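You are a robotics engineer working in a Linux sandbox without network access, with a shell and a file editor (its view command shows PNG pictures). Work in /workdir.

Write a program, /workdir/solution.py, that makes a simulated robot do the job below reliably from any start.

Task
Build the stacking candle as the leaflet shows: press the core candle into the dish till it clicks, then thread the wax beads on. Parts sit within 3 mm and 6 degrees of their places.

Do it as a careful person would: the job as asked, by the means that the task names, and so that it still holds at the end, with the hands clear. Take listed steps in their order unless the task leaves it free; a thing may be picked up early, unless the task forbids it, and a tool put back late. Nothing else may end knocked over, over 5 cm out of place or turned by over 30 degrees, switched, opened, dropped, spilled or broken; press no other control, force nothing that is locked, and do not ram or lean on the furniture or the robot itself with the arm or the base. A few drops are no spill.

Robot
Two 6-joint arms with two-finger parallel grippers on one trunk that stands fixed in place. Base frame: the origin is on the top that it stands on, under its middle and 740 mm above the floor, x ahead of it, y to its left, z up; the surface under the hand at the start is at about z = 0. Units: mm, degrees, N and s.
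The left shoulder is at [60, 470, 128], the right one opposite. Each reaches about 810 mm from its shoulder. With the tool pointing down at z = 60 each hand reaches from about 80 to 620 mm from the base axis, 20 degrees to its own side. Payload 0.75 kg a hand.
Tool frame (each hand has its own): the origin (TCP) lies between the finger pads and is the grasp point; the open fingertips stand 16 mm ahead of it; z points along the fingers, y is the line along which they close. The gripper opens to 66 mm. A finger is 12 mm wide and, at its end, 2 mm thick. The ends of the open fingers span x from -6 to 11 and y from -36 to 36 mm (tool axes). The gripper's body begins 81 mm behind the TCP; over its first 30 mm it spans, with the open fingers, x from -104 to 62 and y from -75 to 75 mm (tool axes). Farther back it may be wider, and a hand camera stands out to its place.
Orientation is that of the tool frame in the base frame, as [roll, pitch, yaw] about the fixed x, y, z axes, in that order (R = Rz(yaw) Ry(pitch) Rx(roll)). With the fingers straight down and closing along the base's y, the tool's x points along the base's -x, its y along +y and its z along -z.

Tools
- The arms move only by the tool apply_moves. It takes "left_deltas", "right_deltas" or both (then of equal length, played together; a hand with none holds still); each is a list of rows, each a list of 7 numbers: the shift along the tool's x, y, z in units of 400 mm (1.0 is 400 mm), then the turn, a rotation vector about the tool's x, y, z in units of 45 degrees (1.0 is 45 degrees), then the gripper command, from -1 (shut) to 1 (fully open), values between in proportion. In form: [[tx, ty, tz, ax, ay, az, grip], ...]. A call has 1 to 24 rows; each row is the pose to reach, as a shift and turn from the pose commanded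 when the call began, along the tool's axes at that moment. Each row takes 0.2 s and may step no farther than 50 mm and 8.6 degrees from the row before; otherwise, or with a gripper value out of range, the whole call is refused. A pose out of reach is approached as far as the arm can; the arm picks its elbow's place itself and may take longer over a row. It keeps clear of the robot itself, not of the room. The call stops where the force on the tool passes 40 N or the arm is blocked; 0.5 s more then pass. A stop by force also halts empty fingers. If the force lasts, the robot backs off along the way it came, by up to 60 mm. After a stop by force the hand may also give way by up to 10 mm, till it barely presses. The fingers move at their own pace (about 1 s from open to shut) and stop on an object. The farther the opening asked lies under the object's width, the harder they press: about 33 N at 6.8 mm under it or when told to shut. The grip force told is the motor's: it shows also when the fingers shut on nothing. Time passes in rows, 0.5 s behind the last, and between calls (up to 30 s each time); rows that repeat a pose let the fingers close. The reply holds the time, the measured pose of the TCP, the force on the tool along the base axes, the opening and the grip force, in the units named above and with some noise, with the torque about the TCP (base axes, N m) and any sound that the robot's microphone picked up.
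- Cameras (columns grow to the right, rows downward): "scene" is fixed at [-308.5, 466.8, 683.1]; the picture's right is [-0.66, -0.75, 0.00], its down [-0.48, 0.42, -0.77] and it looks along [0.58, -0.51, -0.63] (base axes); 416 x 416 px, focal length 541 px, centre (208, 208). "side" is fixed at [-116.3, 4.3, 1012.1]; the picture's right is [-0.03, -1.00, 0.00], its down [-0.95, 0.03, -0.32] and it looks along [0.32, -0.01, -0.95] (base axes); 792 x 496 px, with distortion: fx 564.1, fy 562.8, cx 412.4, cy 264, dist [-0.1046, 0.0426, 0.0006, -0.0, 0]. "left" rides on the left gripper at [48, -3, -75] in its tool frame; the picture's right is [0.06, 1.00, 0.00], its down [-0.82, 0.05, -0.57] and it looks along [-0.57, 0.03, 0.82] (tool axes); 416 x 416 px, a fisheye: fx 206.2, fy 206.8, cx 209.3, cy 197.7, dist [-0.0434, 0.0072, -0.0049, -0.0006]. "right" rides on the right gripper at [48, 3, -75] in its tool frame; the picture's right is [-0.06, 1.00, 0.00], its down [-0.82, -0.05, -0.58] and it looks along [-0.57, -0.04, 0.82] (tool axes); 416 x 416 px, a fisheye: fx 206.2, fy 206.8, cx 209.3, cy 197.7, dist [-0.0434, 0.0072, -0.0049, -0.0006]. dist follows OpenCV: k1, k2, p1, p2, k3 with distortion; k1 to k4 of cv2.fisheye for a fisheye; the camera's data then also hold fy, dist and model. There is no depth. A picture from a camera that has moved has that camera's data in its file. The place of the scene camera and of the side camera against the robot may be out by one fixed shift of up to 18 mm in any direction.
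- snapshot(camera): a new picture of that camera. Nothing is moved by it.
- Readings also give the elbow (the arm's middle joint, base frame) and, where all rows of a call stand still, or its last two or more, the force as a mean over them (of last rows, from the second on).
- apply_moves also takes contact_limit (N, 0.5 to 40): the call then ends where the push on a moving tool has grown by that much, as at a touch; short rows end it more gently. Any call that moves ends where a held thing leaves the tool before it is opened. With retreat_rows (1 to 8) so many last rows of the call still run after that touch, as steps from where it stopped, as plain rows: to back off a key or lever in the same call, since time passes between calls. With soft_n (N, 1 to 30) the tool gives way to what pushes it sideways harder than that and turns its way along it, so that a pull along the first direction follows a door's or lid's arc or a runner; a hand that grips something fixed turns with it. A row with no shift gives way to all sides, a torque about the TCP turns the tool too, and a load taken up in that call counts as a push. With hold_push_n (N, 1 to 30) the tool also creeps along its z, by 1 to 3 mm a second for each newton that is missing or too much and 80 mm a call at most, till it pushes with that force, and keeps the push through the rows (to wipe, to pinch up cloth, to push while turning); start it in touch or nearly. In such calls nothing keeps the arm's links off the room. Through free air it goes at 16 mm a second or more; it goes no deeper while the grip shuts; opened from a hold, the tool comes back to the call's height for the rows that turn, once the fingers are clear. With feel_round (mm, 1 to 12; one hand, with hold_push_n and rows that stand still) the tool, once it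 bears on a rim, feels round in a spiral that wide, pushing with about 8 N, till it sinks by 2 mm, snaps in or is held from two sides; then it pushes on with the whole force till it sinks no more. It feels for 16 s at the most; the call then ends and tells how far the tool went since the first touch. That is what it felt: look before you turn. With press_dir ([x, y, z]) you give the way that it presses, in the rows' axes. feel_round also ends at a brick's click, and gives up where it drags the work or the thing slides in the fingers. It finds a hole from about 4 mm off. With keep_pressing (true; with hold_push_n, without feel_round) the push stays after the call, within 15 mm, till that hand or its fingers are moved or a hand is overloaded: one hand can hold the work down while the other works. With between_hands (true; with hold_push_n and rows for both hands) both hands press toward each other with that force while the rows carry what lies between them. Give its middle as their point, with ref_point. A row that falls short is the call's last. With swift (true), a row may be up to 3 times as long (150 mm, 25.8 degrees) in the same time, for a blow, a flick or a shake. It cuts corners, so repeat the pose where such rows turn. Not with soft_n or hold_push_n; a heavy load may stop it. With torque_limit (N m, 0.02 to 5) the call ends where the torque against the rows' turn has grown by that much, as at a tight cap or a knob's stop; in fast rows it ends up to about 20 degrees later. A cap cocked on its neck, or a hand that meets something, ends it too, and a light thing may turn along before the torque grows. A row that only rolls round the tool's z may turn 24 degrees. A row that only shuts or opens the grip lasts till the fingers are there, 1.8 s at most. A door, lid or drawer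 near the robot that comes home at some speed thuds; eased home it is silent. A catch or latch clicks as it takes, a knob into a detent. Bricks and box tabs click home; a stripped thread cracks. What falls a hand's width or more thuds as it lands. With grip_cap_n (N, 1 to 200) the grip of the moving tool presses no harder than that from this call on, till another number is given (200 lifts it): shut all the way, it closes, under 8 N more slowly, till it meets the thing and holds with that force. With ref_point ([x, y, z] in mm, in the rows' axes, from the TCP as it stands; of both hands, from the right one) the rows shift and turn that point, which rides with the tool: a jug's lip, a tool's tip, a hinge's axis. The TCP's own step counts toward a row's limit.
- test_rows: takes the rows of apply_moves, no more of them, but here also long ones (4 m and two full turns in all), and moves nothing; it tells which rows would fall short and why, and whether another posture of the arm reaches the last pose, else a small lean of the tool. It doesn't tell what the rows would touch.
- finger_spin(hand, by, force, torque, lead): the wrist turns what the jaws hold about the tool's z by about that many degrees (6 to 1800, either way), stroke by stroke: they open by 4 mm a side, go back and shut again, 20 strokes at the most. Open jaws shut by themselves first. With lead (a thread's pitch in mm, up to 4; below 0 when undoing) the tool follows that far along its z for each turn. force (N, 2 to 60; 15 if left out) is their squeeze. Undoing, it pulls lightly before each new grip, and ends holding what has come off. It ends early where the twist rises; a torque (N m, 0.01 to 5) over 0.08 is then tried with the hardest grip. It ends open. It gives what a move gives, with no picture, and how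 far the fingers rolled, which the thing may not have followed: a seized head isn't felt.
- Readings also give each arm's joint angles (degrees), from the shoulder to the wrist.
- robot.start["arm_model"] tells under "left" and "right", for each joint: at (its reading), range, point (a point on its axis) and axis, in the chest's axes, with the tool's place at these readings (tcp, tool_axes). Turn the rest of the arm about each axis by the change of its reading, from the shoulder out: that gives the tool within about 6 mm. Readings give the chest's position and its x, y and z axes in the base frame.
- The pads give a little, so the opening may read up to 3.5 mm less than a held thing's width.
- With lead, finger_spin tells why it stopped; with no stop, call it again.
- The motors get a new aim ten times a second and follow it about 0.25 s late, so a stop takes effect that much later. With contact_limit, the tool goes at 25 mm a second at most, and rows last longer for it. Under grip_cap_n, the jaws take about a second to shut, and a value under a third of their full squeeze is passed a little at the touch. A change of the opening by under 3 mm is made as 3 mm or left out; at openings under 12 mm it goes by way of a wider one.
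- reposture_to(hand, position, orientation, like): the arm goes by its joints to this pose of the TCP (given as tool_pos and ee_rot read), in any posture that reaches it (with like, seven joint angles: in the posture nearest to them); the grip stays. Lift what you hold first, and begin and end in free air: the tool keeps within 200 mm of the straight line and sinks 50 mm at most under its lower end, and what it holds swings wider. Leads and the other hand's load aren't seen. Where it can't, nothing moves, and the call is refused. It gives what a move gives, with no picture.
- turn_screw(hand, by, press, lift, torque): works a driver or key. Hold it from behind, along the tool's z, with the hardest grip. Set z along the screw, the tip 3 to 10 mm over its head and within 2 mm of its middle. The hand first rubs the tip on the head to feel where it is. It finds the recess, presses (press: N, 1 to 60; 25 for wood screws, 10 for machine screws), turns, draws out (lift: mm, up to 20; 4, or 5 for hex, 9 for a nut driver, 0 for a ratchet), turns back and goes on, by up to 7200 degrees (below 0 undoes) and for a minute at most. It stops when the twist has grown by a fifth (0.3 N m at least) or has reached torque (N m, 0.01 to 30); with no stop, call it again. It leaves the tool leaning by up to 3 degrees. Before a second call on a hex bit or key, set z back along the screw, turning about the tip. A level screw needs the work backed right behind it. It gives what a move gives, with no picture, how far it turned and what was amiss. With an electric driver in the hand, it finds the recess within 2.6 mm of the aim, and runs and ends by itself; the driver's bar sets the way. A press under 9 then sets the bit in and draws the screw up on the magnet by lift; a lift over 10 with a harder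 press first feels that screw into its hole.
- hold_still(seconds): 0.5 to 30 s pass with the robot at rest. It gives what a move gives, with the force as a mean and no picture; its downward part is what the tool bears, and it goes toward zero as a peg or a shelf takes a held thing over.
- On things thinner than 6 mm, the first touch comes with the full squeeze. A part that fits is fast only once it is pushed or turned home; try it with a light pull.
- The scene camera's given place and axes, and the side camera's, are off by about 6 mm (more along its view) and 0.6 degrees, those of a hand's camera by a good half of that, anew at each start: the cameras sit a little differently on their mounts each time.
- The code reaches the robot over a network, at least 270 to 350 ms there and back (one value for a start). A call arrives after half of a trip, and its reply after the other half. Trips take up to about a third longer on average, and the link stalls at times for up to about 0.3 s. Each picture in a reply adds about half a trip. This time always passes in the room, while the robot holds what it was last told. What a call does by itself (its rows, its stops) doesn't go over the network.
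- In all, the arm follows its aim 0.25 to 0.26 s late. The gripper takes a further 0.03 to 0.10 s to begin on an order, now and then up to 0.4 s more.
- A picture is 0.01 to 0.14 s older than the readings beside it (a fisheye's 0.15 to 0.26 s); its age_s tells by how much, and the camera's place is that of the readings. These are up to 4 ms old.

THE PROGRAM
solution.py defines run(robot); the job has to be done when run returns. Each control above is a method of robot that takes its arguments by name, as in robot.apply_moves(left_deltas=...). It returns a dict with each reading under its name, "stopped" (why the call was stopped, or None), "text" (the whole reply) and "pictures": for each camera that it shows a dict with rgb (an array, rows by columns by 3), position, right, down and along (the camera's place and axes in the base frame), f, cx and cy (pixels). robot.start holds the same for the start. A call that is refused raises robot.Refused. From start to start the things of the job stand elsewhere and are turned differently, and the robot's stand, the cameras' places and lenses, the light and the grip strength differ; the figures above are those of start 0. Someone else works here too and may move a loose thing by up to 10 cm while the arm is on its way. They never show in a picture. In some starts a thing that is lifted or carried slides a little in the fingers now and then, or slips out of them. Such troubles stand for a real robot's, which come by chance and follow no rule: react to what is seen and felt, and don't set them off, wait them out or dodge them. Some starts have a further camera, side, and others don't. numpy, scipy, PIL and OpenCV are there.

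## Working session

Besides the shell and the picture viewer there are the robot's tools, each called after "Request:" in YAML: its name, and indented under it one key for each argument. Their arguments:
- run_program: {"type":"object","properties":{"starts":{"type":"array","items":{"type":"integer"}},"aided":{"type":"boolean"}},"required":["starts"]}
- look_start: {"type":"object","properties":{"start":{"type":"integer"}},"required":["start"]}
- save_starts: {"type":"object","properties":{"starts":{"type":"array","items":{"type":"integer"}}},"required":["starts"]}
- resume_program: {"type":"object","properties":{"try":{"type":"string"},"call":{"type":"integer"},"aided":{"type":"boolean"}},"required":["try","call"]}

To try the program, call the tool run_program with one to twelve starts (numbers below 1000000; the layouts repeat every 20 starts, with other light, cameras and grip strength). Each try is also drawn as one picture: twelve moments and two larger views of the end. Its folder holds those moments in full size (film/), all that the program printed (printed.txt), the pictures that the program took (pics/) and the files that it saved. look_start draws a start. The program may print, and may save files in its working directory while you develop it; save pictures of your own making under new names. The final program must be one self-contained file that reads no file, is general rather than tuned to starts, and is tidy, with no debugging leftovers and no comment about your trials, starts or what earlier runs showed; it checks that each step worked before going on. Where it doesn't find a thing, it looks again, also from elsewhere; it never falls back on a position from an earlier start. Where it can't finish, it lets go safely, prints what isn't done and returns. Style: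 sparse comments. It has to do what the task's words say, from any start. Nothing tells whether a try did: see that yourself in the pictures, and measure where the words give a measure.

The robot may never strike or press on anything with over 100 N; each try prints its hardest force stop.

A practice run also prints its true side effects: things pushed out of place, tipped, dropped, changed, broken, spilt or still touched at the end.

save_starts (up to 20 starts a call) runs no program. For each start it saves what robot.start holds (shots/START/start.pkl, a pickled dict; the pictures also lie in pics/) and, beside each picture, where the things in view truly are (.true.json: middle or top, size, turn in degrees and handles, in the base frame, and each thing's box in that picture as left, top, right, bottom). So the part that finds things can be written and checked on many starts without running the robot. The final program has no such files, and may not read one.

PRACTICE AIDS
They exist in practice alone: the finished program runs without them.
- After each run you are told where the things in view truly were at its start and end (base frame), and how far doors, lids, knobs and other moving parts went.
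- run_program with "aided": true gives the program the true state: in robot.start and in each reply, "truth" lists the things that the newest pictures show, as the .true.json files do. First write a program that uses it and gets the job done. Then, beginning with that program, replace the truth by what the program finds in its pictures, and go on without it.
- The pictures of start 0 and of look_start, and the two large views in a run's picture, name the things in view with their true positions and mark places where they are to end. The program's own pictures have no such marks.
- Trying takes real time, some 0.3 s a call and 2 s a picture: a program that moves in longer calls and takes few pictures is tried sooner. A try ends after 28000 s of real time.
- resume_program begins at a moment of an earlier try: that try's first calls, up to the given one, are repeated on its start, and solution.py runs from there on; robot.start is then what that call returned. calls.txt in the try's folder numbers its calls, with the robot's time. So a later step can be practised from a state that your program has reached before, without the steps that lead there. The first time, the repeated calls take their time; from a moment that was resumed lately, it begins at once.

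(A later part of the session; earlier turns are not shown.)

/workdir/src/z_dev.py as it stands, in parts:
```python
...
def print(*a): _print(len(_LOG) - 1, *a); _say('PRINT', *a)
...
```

View /tmp/slips21000.png

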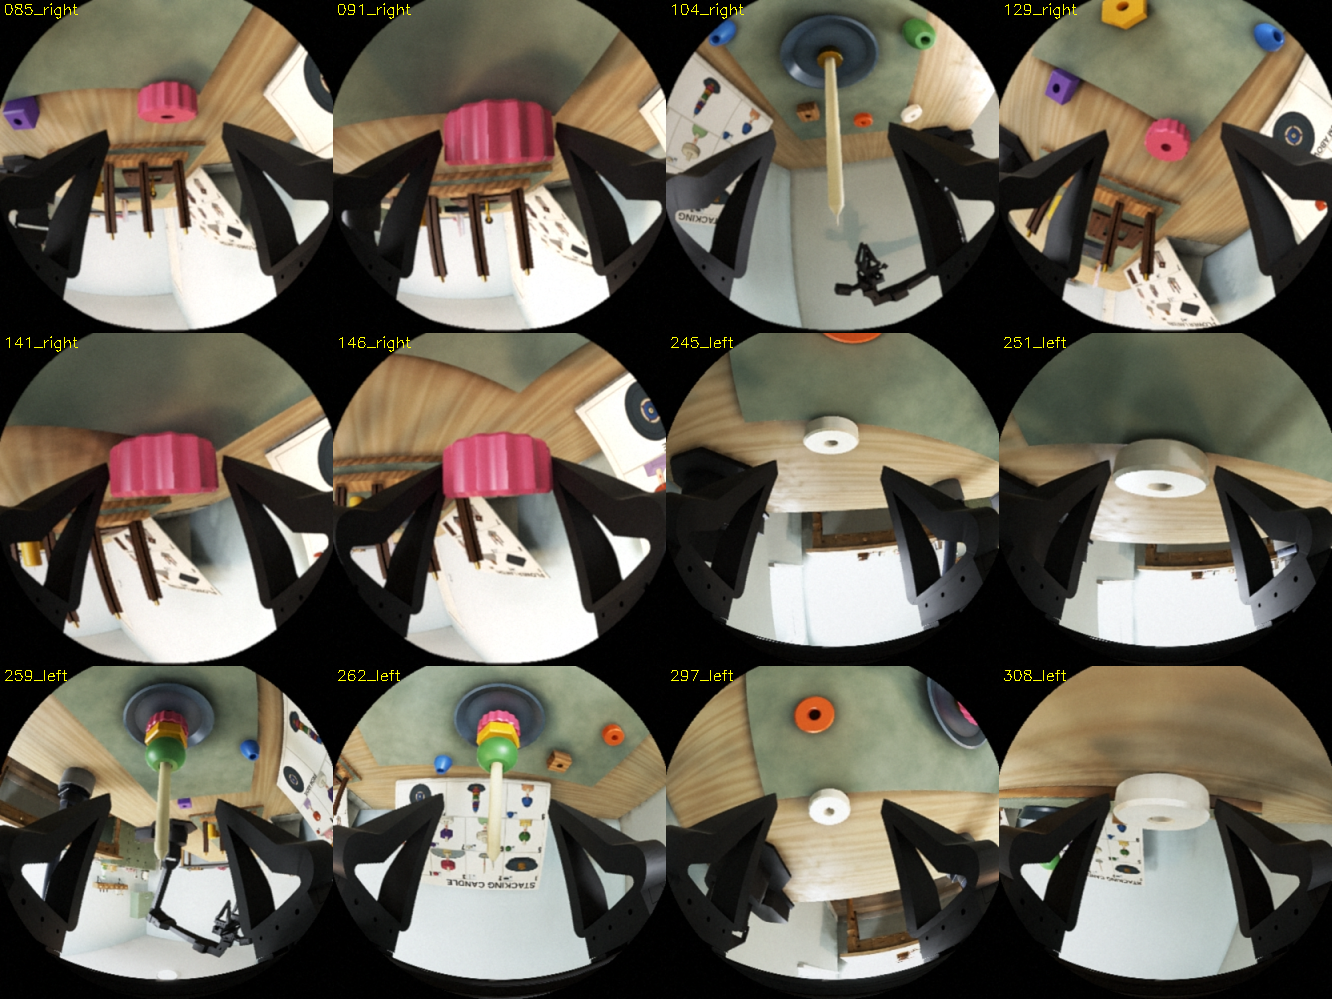

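Request:
run_program:
  starts: [31010,32011,33012,34013,35014,36015,37016,38017,39018,40019]

```text
start 31010: the program ran to its end; ended at 807 s after 364 calls; force stops 0; side effects: none; picture: runs/036_start31010/film.png
truly, at the start (base frame, mm): candle dish middle [272.0, 46.0, 26.0], turned -80.0 degrees; pink fluted bead middle [247.0, -115.0, 23.0], turned -52.0 degrees; yellow hexagon bead middle [235.0, 253.0, 21.0], turned -141.0 degrees; green ball bead middle [150.0, -59.0, 29.0], turned -140.0 degrees; white disc bead middle [156.0, 28.0, 19.0], turned 101.0 degrees; purple square bead middle [402.0, -62.0, 24.0], turned 157.0 degrees; orange disc bead middle [105.0, 318.0, 8.0], turned -141.0 degrees; blue cone bead middle [318.0, -73.0, 25.0], turned -55.0 degrees; core candle middle [317.0, 186.0, 113.0], turned -80.0 degrees; grooved post middle [408.0, -345.0, 81.0], turned -90.0 degrees; grooved post middle [348.0, -345.0, 81.0], turned -90.0 degrees; lantern roof middle [368.0, -470.0, 40.0], turned -90.0 degrees; grooved post middle [288.0, -345.0, 81.0], turned -90.0 degrees; beeswax candle middle [233.0, -430.0, 43.0], turned -90.0 degrees; grooved post middle [228.0, -345.0, 81.0], turned -90.0 degrees; candle cup middle [233.0, -520.0, 24.0], turned -90.0 degrees
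truly, at the end (base frame, mm): candle dish middle [272.0, 45.0, 26.0], turned -80.0 degrees; pink fluted bead middle [271.0, 45.0, 53.0], turned -128.0 degrees; yellow hexagon bead middle [272.0, 45.0, 75.0], turned 165.0 degrees; green ball bead middle [272.0, 45.0, 102.0], turned 174.0 degrees; white disc bead middle [271.0, 45.0, 128.0], turned 60.0 degrees; purple square bead middle [272.0, 46.0, 149.0], turned -80.0 degrees; orange disc bead middle [272.0, 45.0, 170.0], turned 21.0 degrees; blue cone bead middle [272.0, 46.0, 192.0], turned -88.0 degrees; core candle middle [272.0, 45.0, 126.0], turned -121.0 degrees; grooved post middle [288.0, -345.0, 81.0], turned -90.0 degrees; grooved post middle [348.0, -345.0, 81.0], turned -90.0 degrees; grooved post middle [228.0, -345.0, 81.0], turned -90.0 degrees; grooved post middle [408.0, -345.0, 81.0], turned -90.0 degrees; beeswax candle middle [233.0, -430.0, 43.0], turned -90.0 degrees; lantern roof middle [368.0, -470.0, 40.0], turned -90.0 degrees; candle cup middle [233.0, -520.0, 24.0], turned -90.0 degrees
Mishap: the pink fluted bead left the fingers.
The stacking candle is built.

start 32011: the program ran to its end; ended at 610 s after 293 calls; force stops 0; side effects: none; picture: runs/036_start32011/film.png
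truly, at the start (base frame, mm): candle dish middle [303.0, 27.0, 26.0], turned -92.0 degrees; pink fluted bead middle [334.0, -176.0, 23.0], turned 48.0 degrees; yellow hexagon bead middle [438.0, 304.0, 19.0], turned 46.0 degrees; green ball bead middle [140.0, 39.0, 18.0], turned 163.0 degrees; white disc bead middle [341.0, 299.0, 19.0], turned 140.0 degrees; purple square bead middle [137.0, -213.0, 20.0], turned -71.0 degrees; orange disc bead middle [192.0, 290.0, 19.0], turned 116.0 degrees; blue cone bead middle [164.0, -150.0, 25.0], turned 167.0 degrees; core candle middle [379.0, 154.0, 113.0], turned -92.0 degrees; grooved post middle [408.0, -395.0, 81.0], turned -90.0 degrees; grooved post middle [348.0, -395.0, 81.0], turned -90.0 degrees; grooved post middle [288.0, -395.0, 81.0], turned -90.0 degrees; lantern roof middle [368.0, -520.0, 40.0], turned -90.0 degrees; grooved post middle [228.0, -395.0, 81.0], turned -90.0 degrees; beeswax candle middle [233.0, -480.0, 43.0], turned -90.0 degrees; candle cup middle [233.0, -570.0, 24.0], turned -90.0 degrees
truly, at the end (base frame, mm): candle dish middle [303.0, 28.0, 26.0], turned -92.0 degrees; pink fluted bead middle [303.0, 28.0, 53.0], turned 156.0 degrees; yellow hexagon bead middle [302.0, 28.0, 75.0], turned -93.0 degrees; green ball bead middle [302.0, 27.0, 102.0], turned -110.0 degrees; white disc bead middle [303.0, 27.0, 128.0], turned -28.0 degrees; purple square bead middle [303.0, 28.0, 149.0], turned 179.0 degrees; orange disc bead middle [302.0, 28.0, 170.0], turned 48.0 degrees; blue cone bead middle [303.0, 28.0, 192.0], turned 68.0 degrees; core candle middle [303.0, 28.0, 126.0], turned -133.0 degrees; grooved post middle [348.0, -395.0, 81.0], turned -90.0 degrees; grooved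 post middle [288.0, -395.0, 81.0], turned -90.0 degrees; grooved post middle [408.0, -395.0, 81.0], turned -90.0 degrees; grooved post middle [228.0, -395.0, 81.0], turned -90.0 degrees; beeswax candle middle [233.0, -480.0, 43.0], turned -90.0 degrees; lantern roof middle [368.0, -520.0, 40.0], turned -90.0 degrees; candle cup middle [233.0, -570.0, 24.0], turned -90.0 degrees
The stacking candle is built.

start 33012: the program ran to its end; ended at 760 s after 350 calls; force stops 0; side effects: none; picture: runs/036_start33012/film.png
truly, at the start (base frame, mm): candle dish middle [274.0, -23.0, 26.0], turned -94.0 degrees; pink fluted bead middle [307.0, -153.0, 23.0], turned -100.0 degrees; yellow hexagon bead middle [159.0, 229.0, 21.0], turned 158.0 degrees; green ball bead middle [157.0, -149.0, 29.0], turned -68.0 degrees; white disc bead middle [241.0, 159.0, 19.0], turned 10.0 degrees; purple square bead middle [146.0, -266.0, 24.0], turned 143.0 degrees; orange disc bead middle [319.0, 274.0, 8.0], turned -113.0 degrees; blue cone bead middle [123.0, -42.0, 22.0], turned -82.0 degrees; core candle middle [353.0, 102.0, 113.0], turned -94.0 degrees; grooved post middle [408.0, -395.0, 81.0], turned -90.0 degrees; grooved post middle [348.0, -395.0, 81.0], turned -90.0 degrees; grooved post middle [288.0, -395.0, 81.0], turned -90.0 degrees; lantern roof middle [368.0, -520.0, 40.0], turned -90.0 degrees; grooved post middle [228.0, -395.0, 81.0], turned -90.0 degrees; beeswax candle middle [233.0, -480.0, 43.0], turned -90.0 degrees; candle cup middle [233.0, -570.0, 24.0], turned -90.0 degrees
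truly, at the end (base frame, mm): candle dish middle [274.0, -23.0, 26.0], turned -94.0 degrees; pink fluted bead middle [274.0, -24.0, 53.0], turned -72.0 degrees; yellow hexagon bead middle [274.0, -24.0, 75.0], turned 85.0 degrees; green ball bead middle [273.0, -22.0, 102.0], turned 149.0 degrees; white disc bead middle [274.0, -23.0, 128.0], turned -109.0 degrees; purple square bead middle [273.0, -24.0, 149.0], turned -96.0 degrees; orange disc bead middle [273.0, -22.0, 170.0], turned 84.0 degrees; blue cone bead middle [273.0, -23.0, 192.0], turned -116.0 degrees; core candle middle [274.0, -23.0, 126.0], turned -142.0 degrees; grooved post middle [348.0, -395.0, 81.0], turned -90.0 degrees; grooved post middle [288.0, -395.0, 81.0], turned -90.0 degrees; grooved post middle [408.0, -395.0, 81.0], turned -90.0 degrees; grooved post middle [228.0, -395.0, 81.0], turned -90.0 degrees; beeswax candle middle [233.0, -480.0, 43.0], turned -90.0 degrees; lantern roof middle [368.0, -520.0, 40.0], turned -90.0 degrees; candle cup middle [233.0, -570.0, 24.0], turned -90.0 degrees
The stacking candle is built.

start 34013: the program ran to its end; ended at 630 s after 304 calls; force stops 0; side effects: none; picture: runs/036_start34013/film.png
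truly, at the start (base frame, mm): candle dish middle [287.0, -47.0, 26.0], turned -95.0 degrees; pink fluted bead middle [166.0, -34.0, 23.0], turned 100.0 degrees; yellow hexagon bead middle [228.0, 290.0, 10.0], turned -93.0 degrees; green ball bead middle [228.0, -164.0, 29.0], turned -82.0 degrees; white disc bead middle [320.0, 296.0, 8.0], turned -118.0 degrees; purple square bead middle [365.0, -235.0, 24.0], turned 12.0 degrees; orange disc bead middle [317.0, 142.0, 19.0], turned 153.0 degrees; blue cone bead middle [292.0, -190.0, 25.0], turned -22.0 degrees; core candle middle [368.0, 76.0, 113.0], turned -95.0 degrees; grooved post middle [408.0, -395.0, 81.0], turned -90.0 degrees; grooved post middle [348.0, -395.0, 81.0], turned -90.0 degrees; grooved post middle [288.0, -395.0, 81.0], turned -90.0 degrees; lantern roof middle [368.0, -520.0, 40.0], turned -90.0 degrees; grooved post middle [228.0, -395.0, 81.0], turned -90.0 degrees; beeswax candle middle [233.0, -480.0, 43.0], turned -90.0 degrees; candle cup middle [233.0, -570.0, 24.0], turned -90.0 degrees
truly, at the end (base frame, mm): candle dish middle [287.0, -47.0, 26.0], turned -95.0 degrees; pink fluted bead middle [286.0, -47.0, 53.0], turned 80.0 degrees; yellow hexagon bead middle [286.0, -48.0, 75.0], turned 143.0 degrees; green ball bead middle [287.0, -47.0, 102.0], turned 39.0 degrees; white disc bead middle [286.0, -47.0, 128.0], turned 72.0 degrees; purple square bead middle [286.0, -47.0, 149.0], turned 84.0 degrees; orange disc bead middle [287.0, -47.0, 170.0], turned 75.0 degrees; blue cone bead middle [287.0, -48.0, 192.0], turned 9.0 degrees; core candle middle [287.0, -47.0, 126.0], turned 172.0 degrees; grooved post middle [348.0, -395.0, 81.0], turned -90.0 degrees; grooved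 post middle [288.0, -395.0, 81.0], turned -90.0 degrees; grooved post middle [408.0, -395.0, 81.0], turned -90.0 degrees; grooved post middle [228.0, -395.0, 81.0], turned -90.0 degrees; beeswax candle middle [233.0, -480.0, 43.0], turned -90.0 degrees; lantern roof middle [368.0, -520.0, 40.0], turned -90.0 degrees; candle cup middle [233.0, -570.0, 24.0], turned -90.0 degrees
The stacking candle is built.

start 35014: the program ran to its end; ended at 615 s after 280 calls; force stops 0; side effects: none; picture: runs/036_start35014/film.png
truly, at the start (base frame, mm): candle dish middle [288.0, 2.0, 26.0], turned -92.0 degrees; pink fluted bead middle [414.0, -57.0, 23.0], turned -81.0 degrees; yellow hexagon bead middle [306.0, 131.0, 21.0], turned 28.0 degrees; green ball bead middle [294.0, -104.0, 29.0], turned -12.0 degrees; white disc bead middle [127.0, 17.0, 14.0], turned -172.0 degrees; purple square bead middle [149.0, -257.0, 24.0], turned 13.0 degrees; orange disc bead middle [205.0, 252.0, 19.0], turned 101.0 degrees; blue cone bead middle [181.0, 100.0, 25.0], turned -49.0 degrees; core candle middle [361.0, 130.0, 113.0], turned -92.0 degrees; grooved post middle [408.0, -345.0, 81.0], turned -90.0 degrees; grooved post middle [348.0, -345.0, 81.0], turned -90.0 degrees; lantern roof middle [368.0, -470.0, 40.0], turned -90.0 degrees; grooved post middle [288.0, -345.0, 81.0], turned -90.0 degrees; beeswax candle middle [233.0, -430.0, 43.0], turned -90.0 degrees; grooved post middle [228.0, -345.0, 81.0], turned -90.0 degrees; candle cup middle [233.0, -520.0, 24.0], turned -90.0 degrees
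truly, at the end (base frame, mm): candle dish middle [288.0, 1.0, 26.0], turned -92.0 degrees; pink fluted bead middle [288.0, 1.0, 53.0], turned -70.0 degrees; yellow hexagon bead middle [287.0, 1.0, 75.0], turned -31.0 degrees; green ball bead middle [287.0, 1.0, 102.0], turned -34.0 degrees; white disc bead middle [288.0, 1.0, 128.0], turned -109.0 degrees; purple square bead middle [288.0, 1.0, 149.0], turned 178.0 degrees; orange disc bead middle [287.0, 2.0, 170.0], turned -35.0 degrees; blue cone bead middle [288.0, 1.0, 192.0], turned -13.0 degrees; core candle middle [288.0, 1.0, 126.0], turned 148.0 degrees; grooved post middle [348.0, -345.0, 81.0], turned -90.0 degrees; grooved post middle [288.0, -345.0, 81.0], turned -90.0 degrees; grooved post middle [408.0, -345.0, 81.0], turned -90.0 degrees; grooved post middle [228.0, -345.0, 81.0], turned -90.0 degrees; beeswax candle middle [233.0, -430.0, 43.0], turned -90.0 degrees; lantern roof middle [368.0, -470.0, 40.0], turned -90.0 degrees; candle cup middle [233.0, -520.0, 24.0], turned -90.0 degrees
The stacking candle is built.

start 36015: the program ran to its end; ended at 694 s after 323 calls; force stops 0; side effects: none; picture: runs/036_start36015/film.png
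truly, at the start (base frame, mm): candle dish middle [268.0, 34.0, 26.0], turned -99.0 degrees; pink fluted bead middle [331.0, -167.0, 23.0], turned -35.0 degrees; yellow hexagon bead middle [198.0, 215.0, 21.0], turned -9.0 degrees; green ball bead middle [85.0, -107.0, 21.0], turned -47.0 degrees; white disc bead middle [394.0, 212.0, 19.0], turned 169.0 degrees; purple square bead middle [243.0, -263.0, 18.0], turned -40.0 degrees; orange disc bead middle [133.0, 36.0, 19.0], turned 171.0 degrees; blue cone bead middle [398.0, -29.0, 25.0], turned 172.0 degrees; core candle middle [357.0, 151.0, 113.0], turned -99.0 degrees; grooved post middle [408.0, -395.0, 81.0], turned -90.0 degrees; grooved post middle [348.0, -395.0, 81.0], turned -90.0 degrees; grooved post middle [288.0, -395.0, 81.0], turned -90.0 degrees; lantern roof middle [368.0, -520.0, 40.0], turned -90.0 degrees; grooved post middle [228.0, -395.0, 81.0], turned -90.0 degrees; beeswax candle middle [233.0, -480.0, 43.0], turned -90.0 degrees; candle cup middle [233.0, -570.0, 24.0], turned -90.0 degrees
truly, at the end (base frame, mm): candle dish middle [268.0, 33.0, 26.0], turned -99.0 degrees; pink fluted bead middle [268.0, 33.0, 53.0], turned 35.0 degrees; yellow hexagon bead middle [269.0, 32.0, 75.0], turned 81.0 degrees; green ball bead middle [268.0, 33.0, 102.0], turned -136.0 degrees; white disc bead middle [269.0, 32.0, 128.0], turned 25.0 degrees; purple square bead middle [268.0, 32.0, 149.0], turned 171.0 degrees; orange disc bead middle [269.0, 32.0, 170.0], turned 178.0 degrees; blue cone bead middle [269.0, 33.0, 192.0], turned -157.0 degrees; core candle middle [269.0, 33.0, 126.0], turned -148.0 degrees; grooved post middle [288.0, -395.0, 81.0], turned -90.0 degrees; grooved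 post middle [348.0, -395.0, 81.0], turned -90.0 degrees; grooved post middle [228.0, -395.0, 81.0], turned -90.0 degrees; grooved post middle [408.0, -395.0, 81.0], turned -90.0 degrees; beeswax candle middle [233.0, -480.0, 43.0], turned -90.0 degrees; lantern roof middle [368.0, -520.0, 40.0], turned -90.0 degrees; candle cup middle [233.0, -570.0, 24.0], turned -90.0 degrees
The stacking candle is built.

start 37016: the program ran to its end; ended at 631 s after 304 calls; force stops 0; side effects: none; picture: runs/036_start37016/film.png
truly, at the start (base frame, mm): candle dish middle [307.0, -46.0, 26.0], turned -86.0 degrees; pink fluted bead middle [447.0, -290.0, 23.0], turned -1.0 degrees; yellow hexagon bead middle [195.0, 195.0, 21.0], turned -25.0 degrees; green ball bead middle [169.0, -37.0, 29.0], turned 139.0 degrees; white disc bead middle [135.0, 111.0, 14.0], turned 97.0 degrees; purple square bead middle [224.0, -302.0, 24.0], turned 9.0 degrees; orange disc bead middle [279.0, 306.0, 8.0], turned -139.0 degrees; blue cone bead middle [301.0, -154.0, 25.0], turned -42.0 degrees; core candle middle [367.0, 88.0, 113.0], turned -86.0 degrees; grooved post middle [408.0, -395.0, 81.0], turned -90.0 degrees; grooved post middle [348.0, -395.0, 81.0], turned -90.0 degrees; grooved post middle [288.0, -395.0, 81.0], turned -90.0 degrees; lantern roof middle [368.0, -520.0, 40.0], turned -90.0 degrees; grooved post middle [228.0, -395.0, 81.0], turned -90.0 degrees; beeswax candle middle [233.0, -480.0, 43.0], turned -90.0 degrees; candle cup middle [233.0, -570.0, 24.0], turned -90.0 degrees
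truly, at the end (base frame, mm): candle dish middle [307.0, -46.0, 26.0], turned -86.0 degrees; pink fluted bead middle [307.0, -47.0, 53.0], turned 72.0 degrees; yellow hexagon bead middle [307.0, -47.0, 75.0], turned -25.0 degrees; green ball bead middle [307.0, -46.0, 102.0], turned -149.0 degrees; white disc bead middle [307.0, -47.0, 128.0], turned -165.0 degrees; purple square bead middle [306.0, -46.0, 149.0], turned -176.0 degrees; orange disc bead middle [306.0, -47.0, 170.0], turned 82.0 degrees; blue cone bead middle [307.0, -46.0, 192.0], turned -39.0 degrees; core candle middle [307.0, -46.0, 126.0], turned -126.0 degrees; grooved post middle [348.0, -395.0, 81.0], turned -90.0 degrees; grooved post middle [288.0, -395.0, 81.0], turned -90.0 degrees; grooved post middle [408.0, -395.0, 81.0], turned -90.0 degrees; grooved post middle [228.0, -395.0, 81.0], turned -90.0 degrees; beeswax candle middle [233.0, -480.0, 43.0], turned -90.0 degrees; lantern roof middle [368.0, -520.0, 40.0], turned -90.0 degrees; candle cup middle [233.0, -570.0, 24.0], turned -90.0 degrees
The stacking candle is built.

start 38017: the program ran to its end; ended at 638 s after 306 calls; force stops 0; side effects: none; picture: runs/036_start38017/film.png
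truly, at the start (base frame, mm): candle dish middle [334.0, -31.0, 26.0], turned -94.0 degrees; pink fluted bead middle [345.0, -180.0, 23.0], turned 9.0 degrees; yellow hexagon bead middle [447.0, -6.0, 21.0], turned 99.0 degrees; green ball bead middle [444.0, -184.0, 29.0], turned -64.0 degrees; white disc bead middle [360.0, 302.0, 8.0], turned -125.0 degrees; purple square bead middle [209.0, 22.0, 24.0], turned -126.0 degrees; orange disc bead middle [235.0, 217.0, 19.0], turned -105.0 degrees; blue cone bead middle [163.0, -266.0, 20.0], turned -30.0 degrees; core candle middle [412.0, 93.0, 113.0], turned -94.0 degrees; stacking candle work board middle [334.0, -31.0, 17.0], turned -94.0 degrees; stacking candle leaflet middle [612.0, 72.0, 133.0], turned -92.0 degrees; grooved post middle [338.0, -395.0, 81.0], turned -90.0 degrees; grooved post middle [398.0, -395.0, 81.0], turned -90.0 degrees; grooved post middle [278.0, -395.0, 81.0], turned -90.0 degrees; grooved post middle [458.0, -395.0, 81.0], turned -90.0 degrees
truly, at the end (base frame, mm): candle dish middle [333.0, -32.0, 26.0], turned -94.0 degrees; pink fluted bead middle [334.0, -33.0, 53.0], turned -115.0 degrees; yellow hexagon bead middle [334.0, -32.0, 75.0], turned 146.0 degrees; green ball bead middle [333.0, -31.0, 102.0], turned -25.0 degrees; white disc bead middle [334.0, -32.0, 128.0], turned 73.0 degrees; purple square bead middle [333.0, -32.0, 149.0], turned -94.0 degrees; orange disc bead middle [334.0, -32.0, 170.0], turned 160.0 degrees; blue cone bead middle [333.0, -33.0, 192.0], turned 154.0 degrees; core candle middle [333.0, -32.0, 126.0], turned 172.0 degrees; grooved post middle [338.0, -395.0, 81.0], turned -90.0 degrees; grooved post middle [398.0, -395.0, 81.0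], turned -90.0 degrees; grooved post middle [278.0, -395.0, 81.0], turned -90.0 degrees; grooved post middle [458.0, -395.0, 81.0], turned -90.0 degrees; beeswax candle middle [283.0, -480.0, 43.0], turned -90.0 degrees; lantern roof middle [418.0, -520.0, 40.0], turned -90.0 degrees; candle cup middle [283.0, -570.0, 24.0], turned -90.0 degrees
The stacking candle is built.

start 39018: the program ran to its end; ended at 679 s after 316 calls; force stops 0; side effects: none; picture: runs/036_start39018/film.png
truly, at the start (base frame, mm): candle dish middle [298.0, -52.0, 26.0], turned -86.0 degrees; pink fluted bead middle [159.0, -212.0, 20.0], turned -125.0 degrees; yellow hexagon bead middle [379.0, -175.0, 21.0], turned -48.0 degrees; green ball bead middle [379.0, -311.0, 29.0], turned 30.0 degrees; white disc bead middle [303.0, 206.0, 19.0], turned -178.0 degrees; purple square bead middle [455.0, -330.0, 19.0], turned -179.0 degrees; orange disc bead middle [420.0, 39.0, 19.0], turned -92.0 degrees; blue cone bead middle [428.0, -66.0, 25.0], turned -97.0 degrees; core candle middle [359.0, 83.0, 113.0], turned -86.0 degrees; stacking candle work board middle [298.0, -52.0, 17.0], turned -86.0 degrees; stacking candle leaflet middle [582.0, -20.0, 133.0], turned -90.0 degrees; grooved post middle [348.0, -395.0, 81.0], turned -90.0 degrees; grooved post middle [288.0, -395.0, 81.0], turned -90.0 degrees; grooved post middle [408.0, -395.0, 81.0], turned -90.0 degrees; grooved post middle [228.0, -395.0, 81.0], turned -90.0 degrees; beeswax candle middle [233.0, -480.0, 43.0], turned -90.0 degrees
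truly, at the end (base frame, mm): candle dish middle [298.0, -52.0, 26.0], turned -86.0 degrees; pink fluted bead middle [298.0, -52.0, 53.0], turned 71.0 degrees; yellow hexagon bead middle [299.0, -52.0, 75.0], turned 32.0 degrees; green ball bead middle [298.0, -52.0, 102.0], turned -165.0 degrees; white disc bead middle [298.0, -52.0, 128.0], turned 54.0 degrees; purple square bead middle [298.0, -53.0, 149.0], turned 4.0 degrees; orange disc bead middle [298.0, -52.0, 170.0], turned -141.0 degrees; blue cone bead middle [299.0, -53.0, 192.0], turned -116.0 degrees; core candle middle [298.0, -52.0, 126.0], turned -164.0 degrees; grooved post middle [288.0, -395.0, 81.0], turned -90.0 degrees; grooved post middle [348.0, -395.0, 81.0], turned -90.0 degrees; grooved post middle [228.0, -395.0, 81.0], turned -90.0 degrees; grooved post middle [408.0, -395.0, 81.0], turned -90.0 degrees; beeswax candle middle [233.0, -480.0, 43.0], turned -90.0 degrees; lantern roof middle [368.0, -520.0, 40.0], turned -90.0 degrees; candle cup middle [233.0, -570.0, 24.0], turned -90.0 degrees
The stacking candle is built.

start 40019: the program ran to its end; ended at 748 s after 349 calls; force stops 0; side effects: none; picture: runs/036_start40019/film.png
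truly, at the start (base frame, mm): candle dish middle [337.0, -51.0, 26.0], turned -90.0 degrees; pink fluted bead middle [301.0, -187.0, 23.0], turned -18.0 degrees; yellow hexagon bead middle [324.0, 147.0, 21.0], turned 164.0 degrees; green ball bead middle [176.0, 125.0, 21.0], turned -25.0 degrees; white disc bead middle [426.0, 240.0, 15.0], turned -28.0 degrees; purple square bead middle [215.0, -25.0, 24.0], turned 82.0 degrees; orange disc bead middle [212.0, 236.0, 15.0], turned 67.0 degrees; blue cone bead middle [188.0, -166.0, 22.0], turned -22.0 degrees; core candle middle [407.0, 79.0, 113.0], turned -90.0 degrees; stacking candle work board middle [337.0, -51.0, 17.0], turned -90.0 degrees; stacking candle leaflet middle [618.0, -28.0, 133.0], turned -90.0 degrees; grooved post middle [338.0, -395.0, 81.0], turned -90.0 degrees; grooved post middle [398.0, -395.0, 81.0], turned -90.0 degrees; grooved post middle [278.0, -395.0, 81.0], turned -90.0 degrees; grooved post middle [458.0, -395.0, 81.0], turned -90.0 degrees
truly, at the end (base frame, mm): candle dish middle [337.0, -52.0, 26.0], turned -90.0 degrees; pink fluted bead middle [337.0, -52.0, 53.0], turned 45.0 degrees; yellow hexagon bead middle [337.0, -52.0, 75.0], turned 29.0 degrees; green ball bead middle [337.0, -51.0, 102.0], turned 88.0 degrees; white disc bead middle [337.0, -53.0, 128.0], turned 166.0 degrees; purple square bead middle [336.0, -53.0, 149.0], turned 89.0 degrees; orange disc bead middle [337.0, -52.0, 170.0], turned -91.0 degrees; blue cone bead middle [336.0, -51.0, 192.0], turned -121.0 degrees; core candle middle [337.0, -52.0, 126.0], turned -120.0 degrees; grooved post middle [338.0, -395.0, 81.0], turned -90.0 degrees; grooved post middle [278.0, -395.0, 81.0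], turned -90.0 degrees; grooved post middle [398.0, -395.0, 81.0], turned -90.0 degrees; grooved post middle [458.0, -395.0, 81.0], turned -90.0 degrees; beeswax candle middle [283.0, -480.0, 43.0], turned -90.0 degrees; lantern roof middle [418.0, -520.0, 40.0], turned -90.0 degrees; candle cup middle [283.0, -570.0, 24.0], turned -90.0 degrees
Mishap: the pink fluted bead left the fingers.
The stacking candle is built.
```

```bash
cd /workdir; cmp solution.py bak/solution_v8.py && echo "solution.py = v8"; for d in runs/035_* runs/036_*; do cmp -s solution.py $d/solution.py || echo "differs: $d"; done; grep -H Mishap runs/035_*/printed.txt runs/036_*/printed.txt; grep -l 'is built' runs/035_*/printed.txt runs/036_*/printed.txt | wc -l
python3 - <<'E'
# end yaws from the run replies: dish, pink, hexagon, square
Y={21000:(-97,15,84,83),22001:(-89,135,90,-89),23002:(-90,157,-30,0),24003:(-86,-151,-148,-86),25004:(-84,95,-24,-84),
26005:(-93,-91,-34,-2),27006:(-82,-125,-82,-172),28007:(-94,-94,-34,-95),29008:(-93,-44,-91,-3),30009:(-88,-159,90,93),
31010:(-80,-128,165,-80),32011:(-92,156,-93,179),33012:(-94,-72,85,-96),34013:(-95,80,143,84),35014:(-92,-70,-31,178),
36015:(-99,35,81,171),37016:(-86,72,-25,-176),38017:(-94,-115,146,-94),39018:(-86,71,32,4),40019:(-90,45,29,89)}
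for s,(d,*b) in Y.items():
    print(s,[round((y-d+m/2)%m-m/2,1) for y,m in zip(b,(22.5,60,90))])
E
```

```text
solution.py = v8
runs/035_start21000/printed.txt:Mishap: the pink fluted bead left the fingers.
runs/035_start21000/printed.txt:Mishap: the white disc bead left the fingers.
runs/036_start31010/printed.txt:Mishap: the pink fluted bead left the fingers.
runs/036_start40019/printed.txt:Mishap: the pink fluted bead left the fingers.
20
21000 [-0.5, 1.0, 0.0]
22001 [-1.0, -1.0, 0.0]
23002 [-0.5, 0.0, 0.0]
24003 [2.5, -2.0, 0.0]
25004 [-1.0, 0.0, 0.0]
26005 [2.0, -1.0, 1.0]
27006 [2.0, 0.0, 0.0]
28007 [0.0, 0.0, -1.0]
29008 [4.0, 2.0, 0.0]
30009 [-3.5, -2.0, 1.0]
31010 [-3.0, 5.0, 0.0]
32011 [0.5, -1.0, 1.0]
33012 [-0.5, -1.0, -2.0]
34013 [-5.0, -2.0, -1.0]
35014 [-0.5, 1.0, 0.0]
36015 [-1.0, 0.0, 0.0]
37016 [0.5, 1.0, 0.0]
38017 [1.5, 0.0, 0.0]
39018 [-0.5, -2.0, 0.0]
40019 [0.0, -1.0, -1.0]
```

View /workdir/runs/036_start31010/film.png

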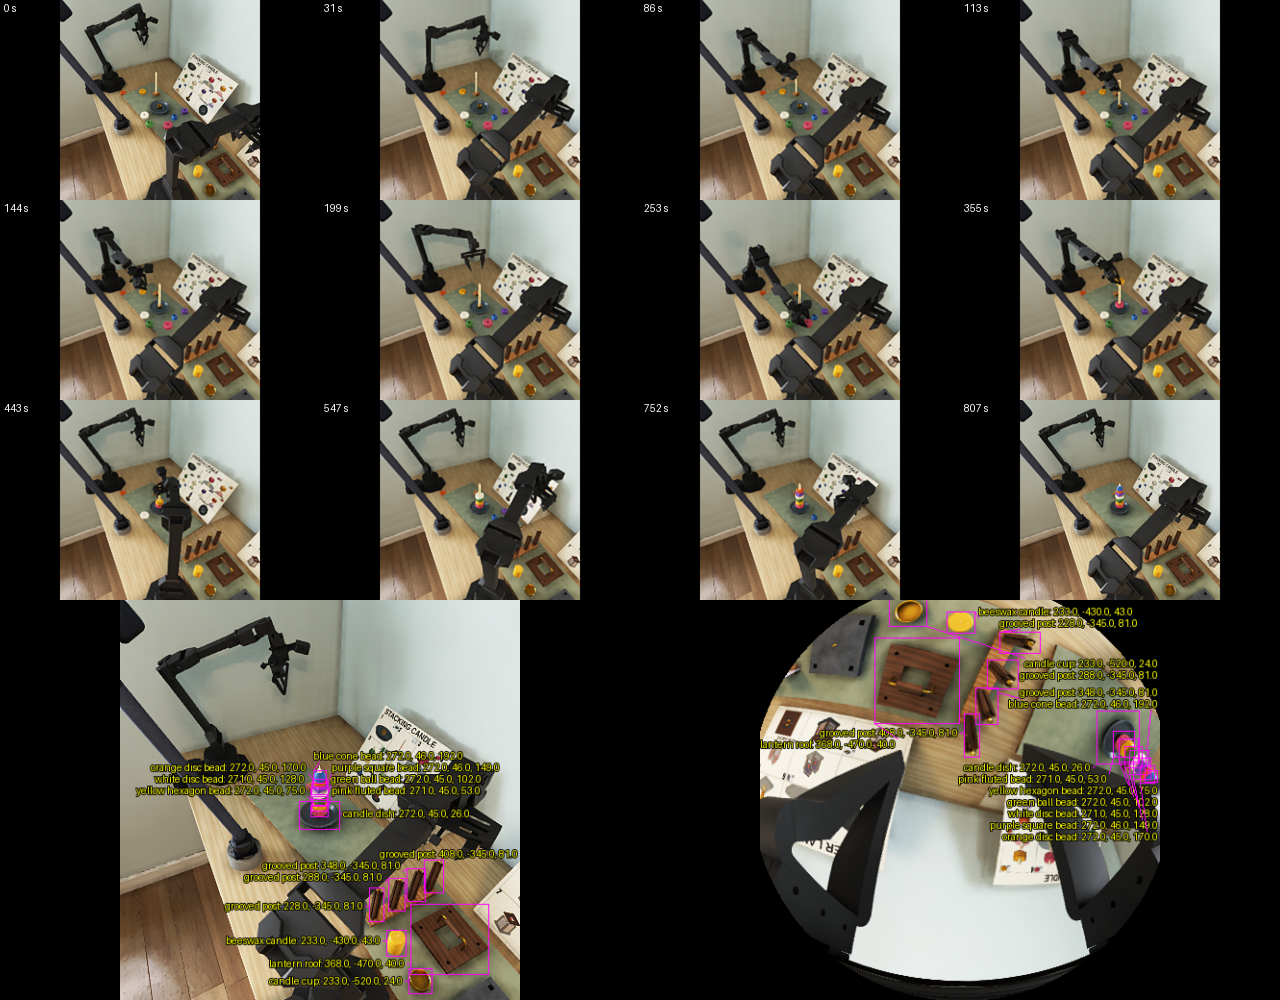

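View /workdir/runs/036_start40019/film.png

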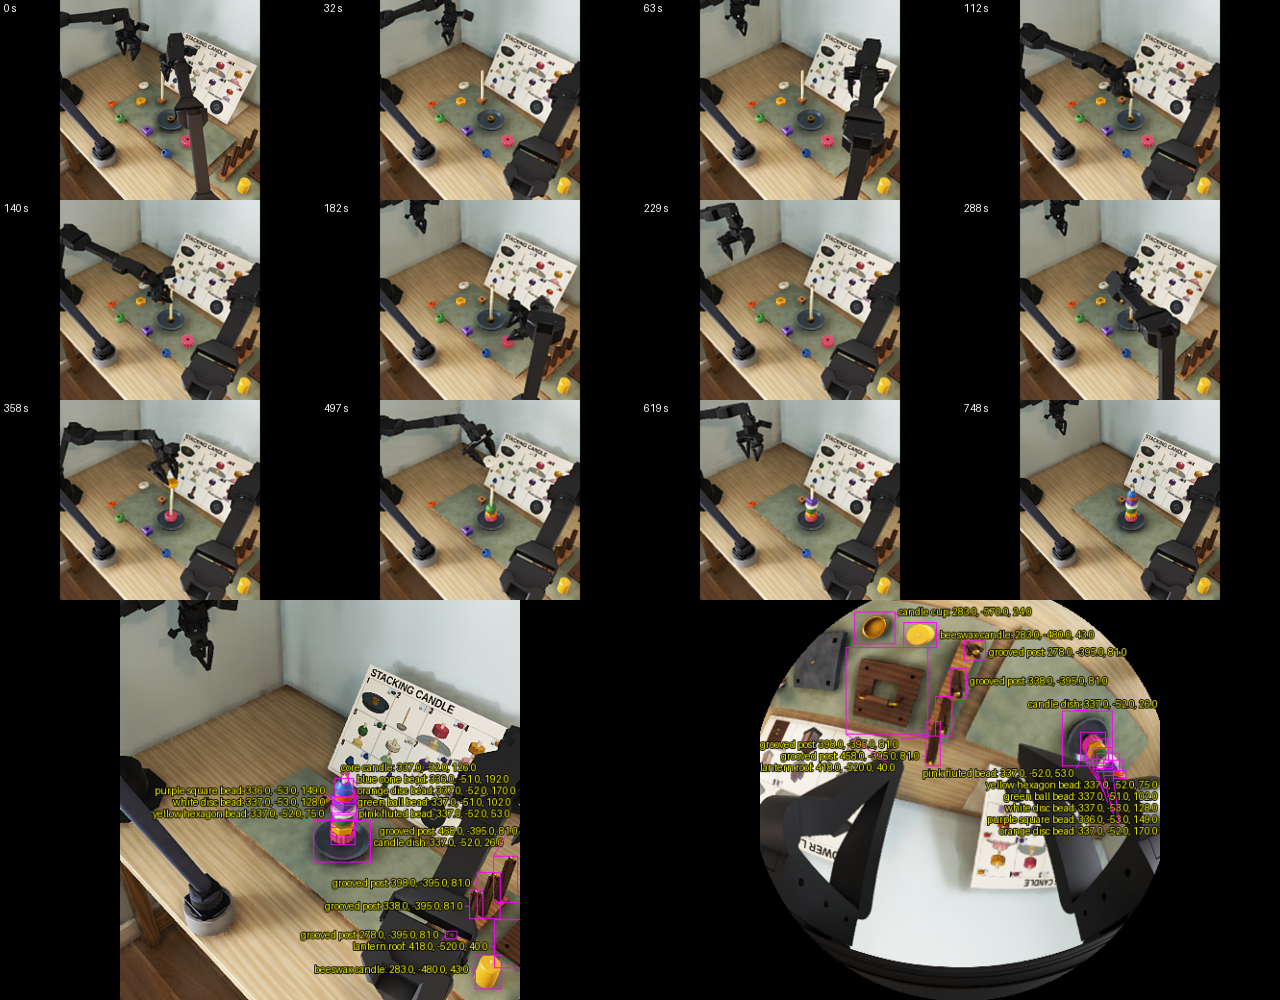

